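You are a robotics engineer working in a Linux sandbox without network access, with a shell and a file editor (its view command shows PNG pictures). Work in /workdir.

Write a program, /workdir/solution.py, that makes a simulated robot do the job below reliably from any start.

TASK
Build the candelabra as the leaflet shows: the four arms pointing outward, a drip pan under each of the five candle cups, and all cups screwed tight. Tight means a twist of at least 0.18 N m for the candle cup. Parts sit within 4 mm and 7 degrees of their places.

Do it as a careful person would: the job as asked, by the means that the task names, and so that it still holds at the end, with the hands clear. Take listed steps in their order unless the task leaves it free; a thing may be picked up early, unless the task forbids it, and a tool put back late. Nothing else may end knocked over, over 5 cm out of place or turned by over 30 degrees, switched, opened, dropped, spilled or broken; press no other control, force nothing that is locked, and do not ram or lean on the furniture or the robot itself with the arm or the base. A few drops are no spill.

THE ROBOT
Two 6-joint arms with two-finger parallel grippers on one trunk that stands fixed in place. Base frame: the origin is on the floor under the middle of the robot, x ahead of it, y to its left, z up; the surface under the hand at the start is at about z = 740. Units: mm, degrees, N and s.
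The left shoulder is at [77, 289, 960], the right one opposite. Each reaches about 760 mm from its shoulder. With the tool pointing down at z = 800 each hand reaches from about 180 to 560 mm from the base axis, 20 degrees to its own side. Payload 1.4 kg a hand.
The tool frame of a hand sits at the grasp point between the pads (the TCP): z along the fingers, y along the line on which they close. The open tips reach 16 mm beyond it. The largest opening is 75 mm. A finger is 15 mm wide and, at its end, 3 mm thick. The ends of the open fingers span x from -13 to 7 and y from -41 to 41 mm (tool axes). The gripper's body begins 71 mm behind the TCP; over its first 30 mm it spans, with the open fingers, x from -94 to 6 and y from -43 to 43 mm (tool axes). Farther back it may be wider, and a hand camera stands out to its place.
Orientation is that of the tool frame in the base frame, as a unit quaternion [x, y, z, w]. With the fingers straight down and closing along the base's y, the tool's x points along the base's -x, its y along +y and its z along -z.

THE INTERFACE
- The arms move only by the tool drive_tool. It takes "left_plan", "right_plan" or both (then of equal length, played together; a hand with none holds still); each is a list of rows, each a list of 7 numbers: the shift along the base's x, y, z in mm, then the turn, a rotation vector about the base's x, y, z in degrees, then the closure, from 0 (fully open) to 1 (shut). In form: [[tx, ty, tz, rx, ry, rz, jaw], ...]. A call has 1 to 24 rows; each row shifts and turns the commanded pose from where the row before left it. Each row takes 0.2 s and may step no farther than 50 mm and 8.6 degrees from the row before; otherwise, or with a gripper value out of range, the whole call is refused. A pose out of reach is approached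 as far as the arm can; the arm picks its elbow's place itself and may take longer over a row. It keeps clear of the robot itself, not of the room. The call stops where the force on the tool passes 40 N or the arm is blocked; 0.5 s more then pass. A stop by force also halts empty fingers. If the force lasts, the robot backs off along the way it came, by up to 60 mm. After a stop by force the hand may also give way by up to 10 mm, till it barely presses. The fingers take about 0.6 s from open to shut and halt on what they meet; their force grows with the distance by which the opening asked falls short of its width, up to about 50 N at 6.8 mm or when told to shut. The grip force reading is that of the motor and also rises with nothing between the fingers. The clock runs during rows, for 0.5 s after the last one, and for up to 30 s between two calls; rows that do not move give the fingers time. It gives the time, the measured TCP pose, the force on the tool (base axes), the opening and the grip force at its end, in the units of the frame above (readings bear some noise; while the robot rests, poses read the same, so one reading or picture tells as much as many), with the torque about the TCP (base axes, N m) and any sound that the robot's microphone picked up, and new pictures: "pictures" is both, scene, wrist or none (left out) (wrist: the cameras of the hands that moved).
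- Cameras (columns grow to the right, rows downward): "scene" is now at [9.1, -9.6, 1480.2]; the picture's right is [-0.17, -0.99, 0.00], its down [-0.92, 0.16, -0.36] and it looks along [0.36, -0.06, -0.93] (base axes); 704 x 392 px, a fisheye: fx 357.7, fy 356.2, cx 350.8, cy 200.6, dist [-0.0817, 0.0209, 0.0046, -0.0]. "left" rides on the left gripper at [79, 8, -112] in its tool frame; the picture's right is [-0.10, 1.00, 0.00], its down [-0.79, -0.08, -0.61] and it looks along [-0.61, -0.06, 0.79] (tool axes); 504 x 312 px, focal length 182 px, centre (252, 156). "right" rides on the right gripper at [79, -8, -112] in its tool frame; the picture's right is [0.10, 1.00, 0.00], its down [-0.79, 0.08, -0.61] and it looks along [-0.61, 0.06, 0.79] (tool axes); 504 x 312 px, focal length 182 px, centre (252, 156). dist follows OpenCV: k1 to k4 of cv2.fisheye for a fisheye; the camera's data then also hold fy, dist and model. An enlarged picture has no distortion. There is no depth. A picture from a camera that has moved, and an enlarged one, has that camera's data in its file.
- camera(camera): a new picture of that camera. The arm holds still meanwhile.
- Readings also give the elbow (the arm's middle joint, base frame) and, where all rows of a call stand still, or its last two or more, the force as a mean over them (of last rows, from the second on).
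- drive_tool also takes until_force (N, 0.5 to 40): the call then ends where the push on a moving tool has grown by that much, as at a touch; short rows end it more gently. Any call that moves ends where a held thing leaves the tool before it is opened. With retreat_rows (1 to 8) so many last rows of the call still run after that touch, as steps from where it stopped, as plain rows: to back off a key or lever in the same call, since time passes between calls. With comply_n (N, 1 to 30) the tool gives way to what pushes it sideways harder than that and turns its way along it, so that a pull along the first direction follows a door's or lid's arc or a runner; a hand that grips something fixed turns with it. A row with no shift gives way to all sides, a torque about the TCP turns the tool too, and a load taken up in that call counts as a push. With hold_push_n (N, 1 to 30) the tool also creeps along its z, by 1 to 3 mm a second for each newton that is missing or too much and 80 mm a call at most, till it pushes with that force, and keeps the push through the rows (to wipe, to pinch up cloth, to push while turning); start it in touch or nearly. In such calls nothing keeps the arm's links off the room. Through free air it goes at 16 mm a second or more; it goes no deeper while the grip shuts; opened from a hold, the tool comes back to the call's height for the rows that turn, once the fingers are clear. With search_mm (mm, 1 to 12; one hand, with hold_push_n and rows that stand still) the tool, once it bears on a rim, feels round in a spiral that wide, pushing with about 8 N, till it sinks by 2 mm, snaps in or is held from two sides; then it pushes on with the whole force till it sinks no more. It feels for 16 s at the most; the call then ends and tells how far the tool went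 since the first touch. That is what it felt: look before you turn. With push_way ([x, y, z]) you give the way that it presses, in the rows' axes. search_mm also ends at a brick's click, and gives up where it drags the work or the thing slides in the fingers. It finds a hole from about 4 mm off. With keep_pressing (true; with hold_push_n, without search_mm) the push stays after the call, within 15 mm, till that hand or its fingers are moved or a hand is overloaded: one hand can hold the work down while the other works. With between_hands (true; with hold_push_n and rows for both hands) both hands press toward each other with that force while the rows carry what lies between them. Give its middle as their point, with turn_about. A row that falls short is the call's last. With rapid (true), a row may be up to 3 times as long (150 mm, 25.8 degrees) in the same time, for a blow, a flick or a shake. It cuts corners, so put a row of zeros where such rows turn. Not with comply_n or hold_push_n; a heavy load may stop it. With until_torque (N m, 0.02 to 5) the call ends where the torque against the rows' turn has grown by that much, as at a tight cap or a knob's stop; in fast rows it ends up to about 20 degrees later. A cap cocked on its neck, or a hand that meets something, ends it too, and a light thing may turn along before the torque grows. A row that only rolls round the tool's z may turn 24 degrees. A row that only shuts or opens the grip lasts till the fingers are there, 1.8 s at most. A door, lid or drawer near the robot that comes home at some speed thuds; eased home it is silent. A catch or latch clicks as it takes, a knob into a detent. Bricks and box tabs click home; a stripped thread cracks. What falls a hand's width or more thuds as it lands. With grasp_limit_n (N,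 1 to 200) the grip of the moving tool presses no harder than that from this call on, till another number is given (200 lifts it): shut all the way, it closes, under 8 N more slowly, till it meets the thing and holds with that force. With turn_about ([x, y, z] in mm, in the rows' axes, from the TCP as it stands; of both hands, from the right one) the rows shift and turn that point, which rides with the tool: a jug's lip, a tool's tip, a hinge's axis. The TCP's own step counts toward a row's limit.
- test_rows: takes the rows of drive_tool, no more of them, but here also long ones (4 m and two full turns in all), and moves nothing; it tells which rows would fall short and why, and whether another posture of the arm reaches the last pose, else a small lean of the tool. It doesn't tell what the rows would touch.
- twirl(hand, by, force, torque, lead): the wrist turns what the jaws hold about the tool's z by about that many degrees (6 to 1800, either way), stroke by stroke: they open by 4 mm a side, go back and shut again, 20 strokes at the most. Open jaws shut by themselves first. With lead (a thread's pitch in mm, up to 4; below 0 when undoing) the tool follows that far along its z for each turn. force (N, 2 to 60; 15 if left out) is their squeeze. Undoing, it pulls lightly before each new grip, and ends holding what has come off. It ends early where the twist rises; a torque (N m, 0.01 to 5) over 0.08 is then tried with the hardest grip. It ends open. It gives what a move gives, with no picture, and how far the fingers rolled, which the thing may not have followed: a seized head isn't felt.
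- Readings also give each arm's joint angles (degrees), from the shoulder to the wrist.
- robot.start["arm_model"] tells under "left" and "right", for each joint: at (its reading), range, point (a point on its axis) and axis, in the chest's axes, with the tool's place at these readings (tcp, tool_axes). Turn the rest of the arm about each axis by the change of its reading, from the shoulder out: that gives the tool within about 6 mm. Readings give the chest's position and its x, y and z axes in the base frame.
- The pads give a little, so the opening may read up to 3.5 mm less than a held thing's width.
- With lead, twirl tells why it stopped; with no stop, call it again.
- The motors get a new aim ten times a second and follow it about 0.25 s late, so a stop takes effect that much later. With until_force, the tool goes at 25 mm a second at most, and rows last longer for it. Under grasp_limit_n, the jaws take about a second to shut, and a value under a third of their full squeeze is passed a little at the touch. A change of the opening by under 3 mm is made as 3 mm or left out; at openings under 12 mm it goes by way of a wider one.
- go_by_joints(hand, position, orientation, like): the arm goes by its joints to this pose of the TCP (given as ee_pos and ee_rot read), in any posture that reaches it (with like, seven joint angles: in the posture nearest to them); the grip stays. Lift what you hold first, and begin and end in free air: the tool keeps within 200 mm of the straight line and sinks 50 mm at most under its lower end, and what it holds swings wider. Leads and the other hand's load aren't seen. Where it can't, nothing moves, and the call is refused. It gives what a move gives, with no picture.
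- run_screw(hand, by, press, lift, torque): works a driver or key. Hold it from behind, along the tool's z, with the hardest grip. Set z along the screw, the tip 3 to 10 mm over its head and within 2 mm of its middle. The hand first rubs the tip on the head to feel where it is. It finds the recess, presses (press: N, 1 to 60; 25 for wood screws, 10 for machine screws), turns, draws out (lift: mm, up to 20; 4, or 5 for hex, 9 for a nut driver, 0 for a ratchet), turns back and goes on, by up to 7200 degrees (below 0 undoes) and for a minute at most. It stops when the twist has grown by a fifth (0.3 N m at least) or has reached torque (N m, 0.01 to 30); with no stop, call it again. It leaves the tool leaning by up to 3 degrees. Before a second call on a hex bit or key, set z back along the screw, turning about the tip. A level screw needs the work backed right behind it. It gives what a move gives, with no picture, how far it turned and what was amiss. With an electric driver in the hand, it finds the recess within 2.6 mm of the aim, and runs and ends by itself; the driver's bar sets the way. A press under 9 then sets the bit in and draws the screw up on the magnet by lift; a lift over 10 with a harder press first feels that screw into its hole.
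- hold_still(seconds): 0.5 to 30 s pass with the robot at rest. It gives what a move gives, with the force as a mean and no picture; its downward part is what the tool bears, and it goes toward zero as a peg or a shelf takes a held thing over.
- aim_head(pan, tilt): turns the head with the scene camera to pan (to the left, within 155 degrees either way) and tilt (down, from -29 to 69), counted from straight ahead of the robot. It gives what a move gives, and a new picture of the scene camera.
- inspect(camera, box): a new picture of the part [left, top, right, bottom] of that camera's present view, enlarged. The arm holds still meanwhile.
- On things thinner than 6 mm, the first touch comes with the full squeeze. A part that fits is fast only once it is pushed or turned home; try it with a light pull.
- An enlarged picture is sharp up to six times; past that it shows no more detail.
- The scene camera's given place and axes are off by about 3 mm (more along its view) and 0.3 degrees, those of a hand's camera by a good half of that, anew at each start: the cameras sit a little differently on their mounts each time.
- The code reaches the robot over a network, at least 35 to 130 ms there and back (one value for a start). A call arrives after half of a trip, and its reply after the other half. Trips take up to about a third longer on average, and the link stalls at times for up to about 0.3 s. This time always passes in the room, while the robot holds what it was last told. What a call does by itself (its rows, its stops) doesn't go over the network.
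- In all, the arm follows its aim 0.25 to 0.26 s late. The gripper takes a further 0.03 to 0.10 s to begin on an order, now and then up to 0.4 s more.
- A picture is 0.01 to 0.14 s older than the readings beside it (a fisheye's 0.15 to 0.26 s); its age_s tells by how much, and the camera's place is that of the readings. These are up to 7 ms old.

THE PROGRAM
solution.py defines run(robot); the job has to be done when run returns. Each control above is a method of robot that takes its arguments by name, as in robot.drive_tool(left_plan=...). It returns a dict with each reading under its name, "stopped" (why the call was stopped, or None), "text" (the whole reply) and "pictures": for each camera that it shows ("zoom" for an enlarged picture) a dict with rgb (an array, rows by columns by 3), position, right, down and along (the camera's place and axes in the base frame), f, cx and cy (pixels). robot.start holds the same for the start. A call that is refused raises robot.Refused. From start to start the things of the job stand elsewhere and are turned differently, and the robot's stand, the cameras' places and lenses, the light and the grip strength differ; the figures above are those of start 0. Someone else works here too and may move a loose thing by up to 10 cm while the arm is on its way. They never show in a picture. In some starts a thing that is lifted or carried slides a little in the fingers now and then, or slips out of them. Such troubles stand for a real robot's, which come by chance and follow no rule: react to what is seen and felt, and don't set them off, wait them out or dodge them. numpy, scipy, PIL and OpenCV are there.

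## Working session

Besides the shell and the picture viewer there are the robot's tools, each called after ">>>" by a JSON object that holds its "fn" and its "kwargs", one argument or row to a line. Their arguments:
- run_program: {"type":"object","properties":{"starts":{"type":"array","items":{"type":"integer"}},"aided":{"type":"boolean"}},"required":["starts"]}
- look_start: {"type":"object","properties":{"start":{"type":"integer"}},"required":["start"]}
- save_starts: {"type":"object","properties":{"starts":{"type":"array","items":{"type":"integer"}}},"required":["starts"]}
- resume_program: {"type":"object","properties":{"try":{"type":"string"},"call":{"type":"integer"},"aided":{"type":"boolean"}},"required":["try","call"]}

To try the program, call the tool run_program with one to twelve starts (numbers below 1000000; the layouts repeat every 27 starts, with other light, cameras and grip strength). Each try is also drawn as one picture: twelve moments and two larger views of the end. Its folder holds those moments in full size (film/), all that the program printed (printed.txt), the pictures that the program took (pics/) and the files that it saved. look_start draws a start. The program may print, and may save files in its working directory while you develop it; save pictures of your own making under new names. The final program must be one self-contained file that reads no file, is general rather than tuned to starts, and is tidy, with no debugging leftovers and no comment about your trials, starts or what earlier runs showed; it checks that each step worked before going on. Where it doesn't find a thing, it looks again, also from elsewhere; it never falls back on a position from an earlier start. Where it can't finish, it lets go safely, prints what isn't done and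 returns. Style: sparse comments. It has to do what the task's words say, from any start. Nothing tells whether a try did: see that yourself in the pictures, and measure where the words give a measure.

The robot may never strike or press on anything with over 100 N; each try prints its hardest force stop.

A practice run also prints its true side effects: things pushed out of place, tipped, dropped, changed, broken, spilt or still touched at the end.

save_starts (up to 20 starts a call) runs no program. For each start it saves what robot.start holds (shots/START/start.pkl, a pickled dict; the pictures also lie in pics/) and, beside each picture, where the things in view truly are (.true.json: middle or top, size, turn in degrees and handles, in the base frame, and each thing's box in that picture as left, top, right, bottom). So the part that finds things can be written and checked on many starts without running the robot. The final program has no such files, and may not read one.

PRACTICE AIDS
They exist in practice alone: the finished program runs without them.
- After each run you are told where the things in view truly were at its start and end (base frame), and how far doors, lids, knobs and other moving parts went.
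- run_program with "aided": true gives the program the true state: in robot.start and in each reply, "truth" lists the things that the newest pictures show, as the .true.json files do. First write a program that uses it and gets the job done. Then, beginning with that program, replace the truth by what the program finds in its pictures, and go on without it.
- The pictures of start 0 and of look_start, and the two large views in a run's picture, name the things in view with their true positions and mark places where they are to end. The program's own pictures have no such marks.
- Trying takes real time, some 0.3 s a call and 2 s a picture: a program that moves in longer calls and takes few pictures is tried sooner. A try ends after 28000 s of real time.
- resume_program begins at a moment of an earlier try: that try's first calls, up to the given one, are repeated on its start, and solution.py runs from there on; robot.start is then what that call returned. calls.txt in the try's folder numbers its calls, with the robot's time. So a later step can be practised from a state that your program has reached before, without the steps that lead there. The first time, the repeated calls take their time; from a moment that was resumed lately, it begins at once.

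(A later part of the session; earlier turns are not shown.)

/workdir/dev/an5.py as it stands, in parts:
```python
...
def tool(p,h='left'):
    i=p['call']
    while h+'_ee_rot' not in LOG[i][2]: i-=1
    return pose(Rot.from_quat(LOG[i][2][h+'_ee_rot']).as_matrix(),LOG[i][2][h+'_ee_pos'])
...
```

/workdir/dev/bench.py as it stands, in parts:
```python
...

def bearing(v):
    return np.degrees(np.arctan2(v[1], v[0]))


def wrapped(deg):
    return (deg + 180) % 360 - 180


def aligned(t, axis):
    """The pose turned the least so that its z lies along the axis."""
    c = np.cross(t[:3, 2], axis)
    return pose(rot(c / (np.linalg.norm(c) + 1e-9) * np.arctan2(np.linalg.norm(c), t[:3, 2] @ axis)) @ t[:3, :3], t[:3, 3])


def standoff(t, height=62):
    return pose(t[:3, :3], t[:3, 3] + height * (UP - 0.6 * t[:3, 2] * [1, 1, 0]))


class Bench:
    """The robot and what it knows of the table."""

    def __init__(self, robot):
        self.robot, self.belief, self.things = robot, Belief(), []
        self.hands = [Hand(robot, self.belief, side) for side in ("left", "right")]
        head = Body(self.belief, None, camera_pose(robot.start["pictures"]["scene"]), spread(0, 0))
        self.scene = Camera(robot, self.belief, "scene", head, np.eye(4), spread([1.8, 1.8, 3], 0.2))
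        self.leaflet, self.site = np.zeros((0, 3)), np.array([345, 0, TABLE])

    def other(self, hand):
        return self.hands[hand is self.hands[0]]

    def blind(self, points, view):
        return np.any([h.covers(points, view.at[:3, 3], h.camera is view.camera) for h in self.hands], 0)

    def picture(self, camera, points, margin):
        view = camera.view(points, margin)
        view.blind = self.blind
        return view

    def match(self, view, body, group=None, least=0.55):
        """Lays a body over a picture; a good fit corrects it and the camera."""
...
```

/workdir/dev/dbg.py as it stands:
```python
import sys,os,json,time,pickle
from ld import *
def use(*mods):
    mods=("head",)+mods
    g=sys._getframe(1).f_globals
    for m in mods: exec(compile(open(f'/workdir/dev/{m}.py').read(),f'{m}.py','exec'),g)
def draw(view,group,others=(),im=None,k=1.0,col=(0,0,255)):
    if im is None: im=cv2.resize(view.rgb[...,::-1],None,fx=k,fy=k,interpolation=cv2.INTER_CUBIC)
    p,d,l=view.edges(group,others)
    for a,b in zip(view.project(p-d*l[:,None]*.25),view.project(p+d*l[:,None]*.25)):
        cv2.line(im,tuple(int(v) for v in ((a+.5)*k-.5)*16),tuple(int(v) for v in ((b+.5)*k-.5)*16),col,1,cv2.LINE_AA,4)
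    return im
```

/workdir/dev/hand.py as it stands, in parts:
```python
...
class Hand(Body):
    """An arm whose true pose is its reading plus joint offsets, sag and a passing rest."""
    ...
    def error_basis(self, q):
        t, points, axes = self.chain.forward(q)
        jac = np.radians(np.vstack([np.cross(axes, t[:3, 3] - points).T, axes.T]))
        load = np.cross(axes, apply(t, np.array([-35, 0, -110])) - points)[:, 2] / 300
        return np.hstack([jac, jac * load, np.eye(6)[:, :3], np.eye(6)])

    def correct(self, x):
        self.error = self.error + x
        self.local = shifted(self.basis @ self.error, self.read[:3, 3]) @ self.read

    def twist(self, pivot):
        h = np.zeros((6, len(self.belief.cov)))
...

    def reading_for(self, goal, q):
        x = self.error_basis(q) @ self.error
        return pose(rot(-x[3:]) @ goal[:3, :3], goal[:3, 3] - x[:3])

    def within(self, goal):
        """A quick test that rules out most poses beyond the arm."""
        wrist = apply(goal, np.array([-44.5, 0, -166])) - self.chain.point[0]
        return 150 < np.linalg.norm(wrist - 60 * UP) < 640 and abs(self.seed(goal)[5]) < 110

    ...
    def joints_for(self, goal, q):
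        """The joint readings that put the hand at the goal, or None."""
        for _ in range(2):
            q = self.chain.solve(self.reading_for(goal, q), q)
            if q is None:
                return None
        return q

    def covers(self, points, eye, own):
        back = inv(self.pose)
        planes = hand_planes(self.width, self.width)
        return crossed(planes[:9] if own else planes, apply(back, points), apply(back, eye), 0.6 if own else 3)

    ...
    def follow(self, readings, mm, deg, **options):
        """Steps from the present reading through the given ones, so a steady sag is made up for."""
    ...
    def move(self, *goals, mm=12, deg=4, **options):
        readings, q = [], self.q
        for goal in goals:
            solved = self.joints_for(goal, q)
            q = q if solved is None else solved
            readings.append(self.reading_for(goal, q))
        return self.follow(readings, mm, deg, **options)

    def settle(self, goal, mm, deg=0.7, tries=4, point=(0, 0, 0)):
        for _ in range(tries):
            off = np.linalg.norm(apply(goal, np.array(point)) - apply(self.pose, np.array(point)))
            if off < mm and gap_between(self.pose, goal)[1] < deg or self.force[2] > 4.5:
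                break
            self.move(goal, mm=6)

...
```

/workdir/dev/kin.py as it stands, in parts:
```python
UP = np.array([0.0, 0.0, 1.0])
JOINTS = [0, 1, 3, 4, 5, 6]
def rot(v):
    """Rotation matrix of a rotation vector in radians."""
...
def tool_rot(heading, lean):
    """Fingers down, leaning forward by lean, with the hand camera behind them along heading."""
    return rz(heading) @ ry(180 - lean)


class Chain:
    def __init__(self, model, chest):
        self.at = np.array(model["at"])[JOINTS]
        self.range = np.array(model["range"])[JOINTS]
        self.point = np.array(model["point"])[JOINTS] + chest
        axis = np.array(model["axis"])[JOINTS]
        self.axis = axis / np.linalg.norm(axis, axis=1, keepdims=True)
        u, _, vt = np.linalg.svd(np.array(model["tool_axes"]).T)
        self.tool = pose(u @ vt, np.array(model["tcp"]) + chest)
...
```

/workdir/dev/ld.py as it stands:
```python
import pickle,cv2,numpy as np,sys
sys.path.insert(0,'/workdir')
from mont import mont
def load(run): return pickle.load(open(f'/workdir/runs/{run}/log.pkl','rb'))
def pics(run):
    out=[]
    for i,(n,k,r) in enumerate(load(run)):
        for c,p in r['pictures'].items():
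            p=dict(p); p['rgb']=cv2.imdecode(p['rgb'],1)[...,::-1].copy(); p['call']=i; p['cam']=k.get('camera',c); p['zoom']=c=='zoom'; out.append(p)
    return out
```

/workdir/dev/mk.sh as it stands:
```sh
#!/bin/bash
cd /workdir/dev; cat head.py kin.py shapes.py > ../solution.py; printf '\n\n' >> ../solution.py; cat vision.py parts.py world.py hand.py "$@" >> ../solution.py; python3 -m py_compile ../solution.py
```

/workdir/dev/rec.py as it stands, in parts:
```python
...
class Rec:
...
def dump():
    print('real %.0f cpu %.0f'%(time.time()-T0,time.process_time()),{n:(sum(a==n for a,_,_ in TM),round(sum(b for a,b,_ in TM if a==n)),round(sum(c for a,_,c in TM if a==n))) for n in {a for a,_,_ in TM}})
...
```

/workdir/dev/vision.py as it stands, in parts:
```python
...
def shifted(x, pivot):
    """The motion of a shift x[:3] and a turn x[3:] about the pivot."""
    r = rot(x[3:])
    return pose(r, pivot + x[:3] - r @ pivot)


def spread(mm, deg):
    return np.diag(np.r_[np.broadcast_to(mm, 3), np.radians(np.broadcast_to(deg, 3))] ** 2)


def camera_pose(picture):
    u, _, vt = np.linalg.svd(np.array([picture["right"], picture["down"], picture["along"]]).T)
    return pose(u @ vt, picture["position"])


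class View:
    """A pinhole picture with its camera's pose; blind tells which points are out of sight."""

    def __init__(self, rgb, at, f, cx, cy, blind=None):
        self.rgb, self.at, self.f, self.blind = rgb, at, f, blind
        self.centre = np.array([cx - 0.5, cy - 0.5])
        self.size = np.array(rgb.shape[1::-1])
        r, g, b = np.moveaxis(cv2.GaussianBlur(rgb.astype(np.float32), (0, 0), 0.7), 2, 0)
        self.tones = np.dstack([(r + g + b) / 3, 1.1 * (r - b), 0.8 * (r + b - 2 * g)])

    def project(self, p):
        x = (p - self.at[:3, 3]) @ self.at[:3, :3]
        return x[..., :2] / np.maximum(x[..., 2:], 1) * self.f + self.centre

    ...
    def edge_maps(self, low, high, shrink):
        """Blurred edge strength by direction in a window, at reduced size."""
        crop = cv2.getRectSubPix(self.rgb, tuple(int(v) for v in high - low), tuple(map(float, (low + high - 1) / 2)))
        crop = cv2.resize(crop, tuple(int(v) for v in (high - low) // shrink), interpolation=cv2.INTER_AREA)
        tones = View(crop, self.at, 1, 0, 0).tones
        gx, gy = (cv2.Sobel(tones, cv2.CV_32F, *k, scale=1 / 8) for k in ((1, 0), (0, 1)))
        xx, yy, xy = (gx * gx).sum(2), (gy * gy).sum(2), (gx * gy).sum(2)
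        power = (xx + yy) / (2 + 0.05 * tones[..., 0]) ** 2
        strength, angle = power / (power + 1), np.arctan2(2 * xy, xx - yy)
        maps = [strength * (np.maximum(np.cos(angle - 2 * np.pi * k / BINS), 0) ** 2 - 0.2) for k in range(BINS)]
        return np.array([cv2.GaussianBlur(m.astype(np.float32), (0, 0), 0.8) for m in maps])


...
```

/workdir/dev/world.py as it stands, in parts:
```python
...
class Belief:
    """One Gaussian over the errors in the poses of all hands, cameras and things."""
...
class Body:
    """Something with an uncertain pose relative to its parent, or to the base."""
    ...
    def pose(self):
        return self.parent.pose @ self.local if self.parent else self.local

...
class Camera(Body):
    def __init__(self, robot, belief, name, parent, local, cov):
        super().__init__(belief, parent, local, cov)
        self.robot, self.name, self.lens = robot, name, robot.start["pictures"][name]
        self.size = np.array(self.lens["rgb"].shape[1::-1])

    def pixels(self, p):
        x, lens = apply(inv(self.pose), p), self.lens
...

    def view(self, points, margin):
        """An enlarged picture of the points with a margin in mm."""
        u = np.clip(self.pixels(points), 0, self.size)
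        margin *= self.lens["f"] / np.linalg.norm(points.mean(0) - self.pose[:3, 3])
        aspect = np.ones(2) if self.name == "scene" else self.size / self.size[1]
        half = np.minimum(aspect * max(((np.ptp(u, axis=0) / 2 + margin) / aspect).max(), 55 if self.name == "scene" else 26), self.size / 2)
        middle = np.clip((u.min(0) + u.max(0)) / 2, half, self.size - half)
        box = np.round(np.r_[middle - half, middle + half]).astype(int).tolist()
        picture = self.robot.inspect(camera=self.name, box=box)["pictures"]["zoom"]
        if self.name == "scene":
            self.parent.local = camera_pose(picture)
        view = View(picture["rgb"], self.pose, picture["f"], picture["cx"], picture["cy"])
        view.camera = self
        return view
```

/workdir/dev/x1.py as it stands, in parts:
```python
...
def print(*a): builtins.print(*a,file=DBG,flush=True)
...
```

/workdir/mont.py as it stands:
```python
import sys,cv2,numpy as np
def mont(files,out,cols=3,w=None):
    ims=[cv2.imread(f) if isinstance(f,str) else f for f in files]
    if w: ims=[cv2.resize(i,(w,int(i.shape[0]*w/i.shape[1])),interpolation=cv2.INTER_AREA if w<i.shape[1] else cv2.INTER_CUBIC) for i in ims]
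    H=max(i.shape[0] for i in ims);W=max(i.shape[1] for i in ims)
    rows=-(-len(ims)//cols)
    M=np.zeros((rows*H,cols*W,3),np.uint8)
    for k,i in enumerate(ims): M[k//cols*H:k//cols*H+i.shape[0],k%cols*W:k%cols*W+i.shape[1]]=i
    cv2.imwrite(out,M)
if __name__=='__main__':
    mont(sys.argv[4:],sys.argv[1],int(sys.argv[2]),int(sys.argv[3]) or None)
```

View /tmp/a.png

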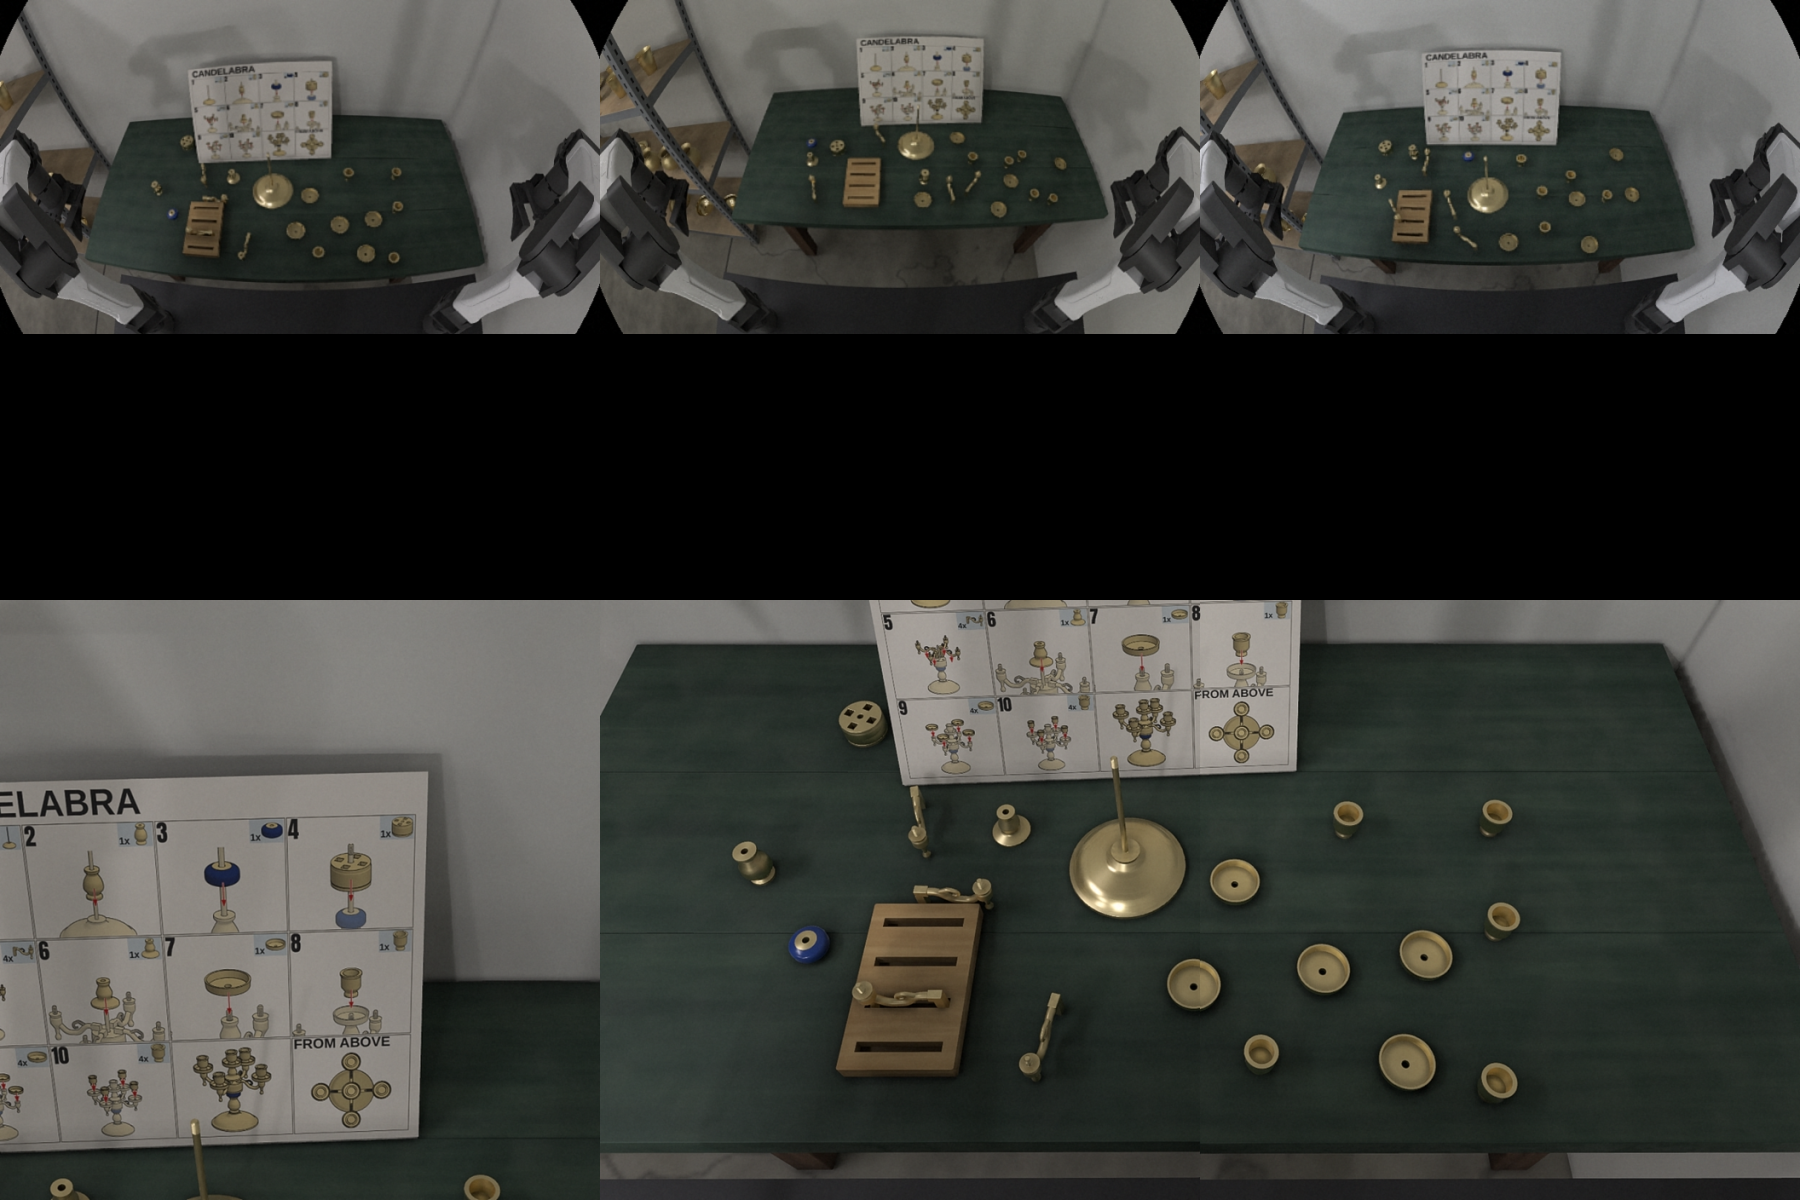

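```bash
cd /workdir/dev; mkdir -p old; cp kin.py hand.py world.py bench.py vision.py parts.py shapes.py old/; python3 - <<'E'
s=open('kin.py').read()
s=s[:s.index('class Chain')]+'''def bearing(v):
    return np.degrees(np.arctan2(v[..., 1], v[..., 0]))


def wrapped(deg):
    return (deg + 180) % 360 - 180


class Chain:
    """An arm: a yaw joint, three pitch joints, a side joint and a roll joint."""

    def __init__(self, model, chest):
        self.at = np.array(model["at"])[JOINTS]
        self.range = np.array(model["range"])[JOINTS]
        self.point = np.array(model["point"])[JOINTS] + chest
        axis = np.array(model["axis"])[JOINTS]
        self.axis = axis / np.linalg.norm(axis, axis=1, keepdims=True)
        u, _, vt = np.linalg.svd(np.array(model["tool_axes"]).T)
        self.tool = pose(u @ vt, np.array(model["tcp"]) + chest)
        wrist = self.point[5] + self.axis[5] * (self.axis[5] @ (self.point[4] - self.point[5]))
        self.wrist = (wrist - self.tool[:3, 3]) @ self.tool[:3, :3]
        out = np.cross(self.axis[1], UP)
        self.links = np.diff((np.vstack([self.point[:4], wrist]) @ (out + 1j * UP)))
        self.sense = np.sign([self.axis[0, 2], 1, 1, 1, np.cross(self.axis[4], self.tool[:3, 2]) @ self.axis[1],
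                              self.axis[5] @ self.tool[:3, 2]])
        self.zero = self.angles(self.tool[None])[0]

    def forward(self, q):
        r, p = np.eye(3), np.zeros(3)
        points, axes = [], []
        for a, c, d in zip(self.axis, self.point, np.radians(q - self.at)):
            points.append(r @ c + p)
            axes.append(r @ a)
            s = rot(a * d)
            p = p + r @ (c - s @ c)
            r = r @ s
        return pose(r, p) @ self.tool, np.array(points), np.array(axes)

    def angles(self, goals):
        wrist = goals[:, :3, 3] + goals[:, :3, :3] @ self.wrist - self.point[0]
        yaw = np.arctan2(wrist[:, 1], wrist[:, 0])
        out = np.stack([np.cos(yaw), np.sin(yaw), 0 * yaw], 1)
        side, z = np.cross(UP, out), goals[:, :3, 2]
        plane = out + 1j * UP
        way = (z * plane).sum(1)
        reach = (wrist * plane).sum(1) - self.links[0] - abs(self.links[3]) * way / (abs(way) + 1e-9)
        a, b, c = abs(self.links[1]), abs(self.links[2]), abs(reach)
        with np.errstate(invalid="ignore"):
            upper = np.angle(reach) + np.arccos((a * a + c * c - b * b) / (2 * a * c))
            bend = np.pi - np.arccos((a * a + b * b - c * c) / (2 * a * b))
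        hinge = np.cross(side, z)
        roll = np.arctan2((hinge * goals[:, :3, 1]).sum(1), -(hinge * goals[:, :3, 0]).sum(1))
        return np.degrees(np.stack([yaw, -upper, bend, upper - bend - np.angle(way), np.arcsin((z * side).sum(1)), roll], 1))

    def solve(self, goals):
        """The joint angles for tool poses, whatever the joints' ranges; NaN where too far away."""
        middle = self.range.mean(1)
        q = middle + wrapped(self.at + self.sense * (self.angles(goals.reshape(-1, 4, 4)) - self.zero) - middle)
        return q.reshape(*goals.shape[:-2], 6)

    def room(self, q):
        """How many degrees the tightest joint has left."""
        return np.nan_to_num((np.minimum(q - self.range[:, 0], self.range[:, 1] - q) - [0, 0, 12, 0, 12, 0]).min(-1), nan=-99)
'''
open('kin.py','w').write(s)
E
cat > t.py <<'E'
from dbg import *
use('kin')
np.set_printoptions(suppress=True,precision=2,linewidth=170)
rng=np.random.default_rng(0)
for n in (0,7,12):
  s=pickle.load(open(f'/workdir/shots/{n}/start.pkl','rb'))
  for side in ('left','right'):
    c=Chain(s['arm_model'][side],np.array(s['chest position']))
    Q=rng.uniform([-70,-30,30,-60,30,-110],[70,80,130,85,150,110],(500,6)); T=np.array([c.forward(q)[0] for q in Q])
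    t0=time.time(); q=c.solve(T); dt=time.time()-t0
    e=np.abs(q-Q); ok=e.max(1)<5
    print(side,ok.mean(),e[ok].max(0),max(np.linalg.norm(c.forward(a)[0][:3,3]-t[:3,3]) for a,t in zip(q[ok],T[ok])),dt,c.wrist,abs(c.links))
for p,l in (((230,-360,1170),50),((250,-360,1150),45),((230,-360,1150),35),((240,-380,1130),30)): q=c.solve(pose(tool_rot(-18,l),p)); print(q,c.room(q),c.forward(q)[1][2])
E
python3 t.py
```

```text
left 0.982 [0.07 0.07 0.13 0.1  0.04 0.1 ] 0.13533716368900164 0.00037407875061035156 [ -43.99    0.05 -166.28] [ 45.52 263.99 252.29  74.06]
right 0.976 [0.21 0.04 0.08 0.14 0.17 0.21] 0.10699229669692674 0.0002951622009277344 [ -44.05   -0.06 -166.3 ] [ 45.54 263.96 252.2   73.99]
left 0.978 [0.16 0.03 0.06 0.16 0.14 0.16] 0.07636505884059545 0.00031304359436035156 [ -43.99    0.   -166.27] [ 45.55 264.04 252.22  74.04]
right 0.98 [0.38 0.07 0.17 0.21 0.37 0.27] 0.10327546336627286 0.0002999305725097656 [ -43.92   -0.08 -166.25] [ 45.54 264.02 252.23  74.08]
left 0.968 [0.07 0.02 0.03 0.08 0.03 0.09] 0.05738347276462858 0.0003185272216796875 [ -44.02   -0.01 -166.36] [ 45.53 263.97 252.3   73.97]
right 0.978 [0.58 0.08 0.05 0.43 0.22 0.71] 0.07541313541683557 0.00028252601623535156 [ -44.05   -0.01 -166.31] [ 45.5  264.02 252.26  74.04]
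[-21.12 -37.8   92.85  74.99  87.61  -2.01] 13.010823382149852 [ -72.41 -248.94 1168.73]
[-17.11 -33.4   94.61  73.79  90.63   0.63] 14.214493133081618 [ -59.9  -263.16 1180.53]
[-20.1  -27.23  86.34  85.91  88.8   -1.72] 2.087608152849157 [ -34.8  -265.39 1194.86]
[-25.68 -22.75  88.1   84.87  86.17  -6.66] 3.1278559427555592 [ -14.09 -264.46 1203.59]
```

```bash
cd /workdir/dev; python3 - <<'E'
from ld import *
import pickle,numpy as np
for r in ('004_start3','009_start0'):
  try:
    L=pickle.load(open(f'/workdir/runs/{r}/log.pkl','rb'))
  except Exception as e: print(e); continue
  for e in L:
    if e[0]=='inspect' and e[1]['camera']=='scene':
        p=e[2]['pictures']['zoom']; b=e[1]['box']; print(b,p['f'],p['cx'],p['cy'],p['f']/357.7*(b[2]-b[0])/704,p['rgb'].shape if hasattr(p['rgb'],'shape') else '')
E
cat ../runs/004_start3/pics/002_scene.json | tr -d '\n '
```

```text
[Errno 2] No such file or directory: '/workdir/runs/004_start3/log.pkl'
{"position":[26.4,1.2,1495.5],"right":[0.0006,-1.0,0.0008],"down":[-0.8204,-0.0009,-0.5718],"along":[0.5719,-0.0003,-0.8204],"f":357.7,"cx":350.8,"cy":200.6,"fy":356.2,"dist":[-0.0817,0.0209,0.0046,-0.0],"model":"fisheye","age_s":0.203}
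```

```bash
cd /workdir; for i in 3 4 5; do cat runs/004_start3/pics/00${i}_zoom.json | tr -d '\n ' | sed 's/.*"f"/f/'; echo; done; grep -n inspect runs/004_start3/solution.py; for f in runs/008_start0/pics/*zoom.json runs/009_start0/pics/*zoom.json runs/005_start0/pics/*zoom.json; do python3 -c "
import json,sys
j=json.load(open('$f'))
if j['position'][2]>1400: print('$f',j['f'],j['cx'],j['cy'])"; done | head
```

```text
f:1262.7,"cx":355.2,"cy":683.3,"age_s":0.179}
f:1025.9,"cx":706.1,"cy":243.5,"age_s":0.198}
f:1030.6,"cx":2.1,"cy":243.2,"age_s":0.174}
9:        r=robot.inspect(camera='scene',box=box)
runs/008_start0/pics/094_zoom.json 1153.5 421.7 365.3
runs/008_start0/pics/096_zoom.json 1153.5 421.7 365.3
runs/008_start0/pics/100_zoom.json 1153.5 421.7 365.3
runs/008_start0/pics/102_zoom.json 1153.5 421.7 365.3Traceback (most recent call last):
  File "<string>", line 3, in <module>
    j=json.load(open('runs/005_start0/pics/*zoom.json'))
                ~~~~^^^^^^^^^^^^^^^^^^^^^^^^^^^^^^^^^^^
FileNotFoundError: [Errno 2] No such file or directory: 'runs/005_start0/pics/*zoom.json'
```

```bash
cd /workdir/dev; python3 - <<'E'
s=open('world.py').read()
a=s.index('    def view(self, points, margin):')
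s=s[:a]+'''    def enlarge(self, low, high):
        picture = self.robot.inspect(camera=self.name, box=np.round(np.r_[low, high]).astype(int).tolist())["pictures"]["zoom"]
        if self.name == "scene":
            self.parent.local = camera_pose(picture)
        return picture

    def view(self, points, margin):
        """An enlarged picture of the points with a margin in mm."""
        u = np.clip(self.pixels(points), 0, self.size)
        margin *= self.lens["f"] / np.linalg.norm(points.mean(0) - self.pose[:3, 3])
        least = self.frame[1] / 12
        aspect = self.frame / self.frame[1]
        half = np.minimum(aspect * max(((np.ptp(u, axis=0) / 2 + margin) / aspect).max(), least), self.size / 2)
        middle = np.clip((u.min(0) + u.max(0)) / 2, half, self.size - half)
        picture = self.enlarge(middle - half, middle + half)
        return View(picture["rgb"], self, picture["f"], picture["cx"], picture["cy"])

    def panorama(self, points, zoom):
        """One large picture of the points, pieced together from enlarged ones."""
        u, tile, f = np.clip(self.pixels(points), 0, self.size), self.frame / zoom, self.lens["f"] * zoom * 0.95
        low = np.minimum(u.min(0), self.size - tile)
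        high = np.maximum(u.max(0) - tile, low)
        corners = [np.linspace(a, b, int(np.ceil((b - a) / (0.9 * t))) + 1) for a, b, t in zip(low, high, tile)]
        tiles = [self.enlarge(c, c + tile) for c in map(np.array, itertools.product(*corners))]
        origins = [-np.array([t["cx"], t["cy"]]) * f / t["f"] for t in tiles]
        first = np.min(origins, 0)
        size = np.max([o + self.frame * f / t["f"] for o, t in zip(origins, tiles)], 0) - first
        canvas = np.zeros((int(size[1]), int(size[0]), 3), np.uint8)
        for origin, t in zip(origins, tiles):
            k = f / t["f"]
            warp = np.c_[k * np.eye(2), origin - first + (k - 1) / 2]
            cv2.warpAffine(t["rgb"], warp, canvas.shape[1::-1], canvas, borderMode=cv2.BORDER_TRANSPARENT)
        return View(canvas, self, f, *-first)
'''
s=s.replace('''        self.size = np.array(self.lens["rgb"].shape[1::-1])
''','''        self.size = np.array(self.lens["rgb"].shape[1::-1])
        self.frame = self.size[[0, 0]] if name == "scene" else self.size
''')
open('world.py','w').write(s)
s=open('vision.py').read()
s=s.replace('''    """A pinhole picture with its camera's pose; blind tells which points are out of sight."""

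    def __init__(self, rgb, at, f, cx, cy, blind=None):
        self.rgb, self.at, self.f, self.blind = rgb, at, f, blind
''','''    """A pinhole picture with its camera's pose; blind tells which points are out of sight."""

    def __init__(self, rgb, camera, f, cx, cy):
        self.rgb, self.camera, self.at, self.f, self.blind = rgb, camera, camera.pose, f, None
''')
s=s.replace('''        r, g, b = np.moveaxis(cv2.GaussianBlur(rgb.astype(np.float32), (0, 0), 0.7), 2, 0)
        self.tones = np.dstack([(r + g + b) / 3, 1.1 * (r - b), 0.8 * (r + b - 2 * g)])
''','''        self.tones = tones(rgb)
''')
s=s.replace('''class View:''','''def tones(rgb):
    """Brightness, warmth and the lack of green."""
    mix = np.array([[1 / 3, 1 / 3, 1 / 3], [1.1, 0, -1.1], [0.8, -1.6, 0.8]])
    return cv2.transform(cv2.GaussianBlur(rgb.astype(np.float32), (0, 0), 0.7), mix)


class View:''')
s=s.replace('''        tones = View(crop, self.at, 1, 0, 0).tones
        gx, gy = (cv2.Sobel(tones,''','''        tone = tones(crop)
        gx, gy = (cv2.Sobel(tone,''').replace("(2 + 0.05 * tones[..., 0])","(2 + 0.05 * tone[..., 0])")
open('vision.py','w').write(s)
s=open('hand.py').read()
a=s.index('    def within(self'); b=s.index('    def covers(')
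s=s[:a]+'''    def joints_for(self, goals):
        """Nearly the joint readings that put the hand at the goals."""
        return self.chain.solve(goals) - self.offsets

'''+s[b:]
s=s.replace('''        self.local = shifted(self.basis @ self.error, self.read[:3, 3]) @ self.read
''','''        self.local = shifted(self.basis @ self.error, self.read[:3, 3]) @ self.read
        self.offsets = self.error[:6]
''')
s=s.replace('''    def reading_for(self, goal, q):
        x = self.error_basis(q) @ self.error
''','''    def reading_for(self, goal):
        q = self.joints_for(goal)
        x = self.error_basis(self.q if np.isnan(q).any() else q) @ self.error
''')
a=s.index('        readings, q = [], self.q'); b=s.index('    def settle(')
s=s[:a]+'''        return self.follow([self.reading_for(goal) for goal in goals], mm, deg, **options)

'''+s[b:]
open('hand.py','w').write(s)
E
cat > x7.py <<'E'
def run(robot):
    robot=Rec(robot); bel=Belief(); hands=[Hand(robot,bel,s) for s in ('left','right')]
    head=Body(bel,None,camera_pose(robot.start['pictures']['scene']),spread(0,0)); sc=Camera(robot,bel,'scene',head,np.eye(4),spread([1.8,1.8,3],.2))
    for h in hands:
        g=pose(tool_rot(18*h.sign,45),[240,370*h.sign,1150]); q=h.joints_for(g)
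        h.follow([h.chain.forward(h.q+(q-h.q)*s)[0] for s in np.linspace(0,1,12)[1:]],45,8)
    head.local=camera_pose(robot.aim_head(pan=0,tilt=60)['pictures']['scene'])
    P=np.array([(x,y,740) for x in (180,470,800) for y in (-760,0,760)],float)
    v=sc.panorama(P,4); cv2.imwrite('pano.png',v.rgb[...,::-1]); pickle.dump((v.at,v.f,v.centre),open('pano.pkl','wb'))
    for h in hands:
        v=h.camera.panorama(P,3); cv2.imwrite(h.side+'.png',v.rgb[...,::-1]); pickle.dump((v.at,v.f,v.centre),open(h.side+'.pkl','wb'))
E
./mk.sh rec.py x7.py
```

```text
(no output)
```

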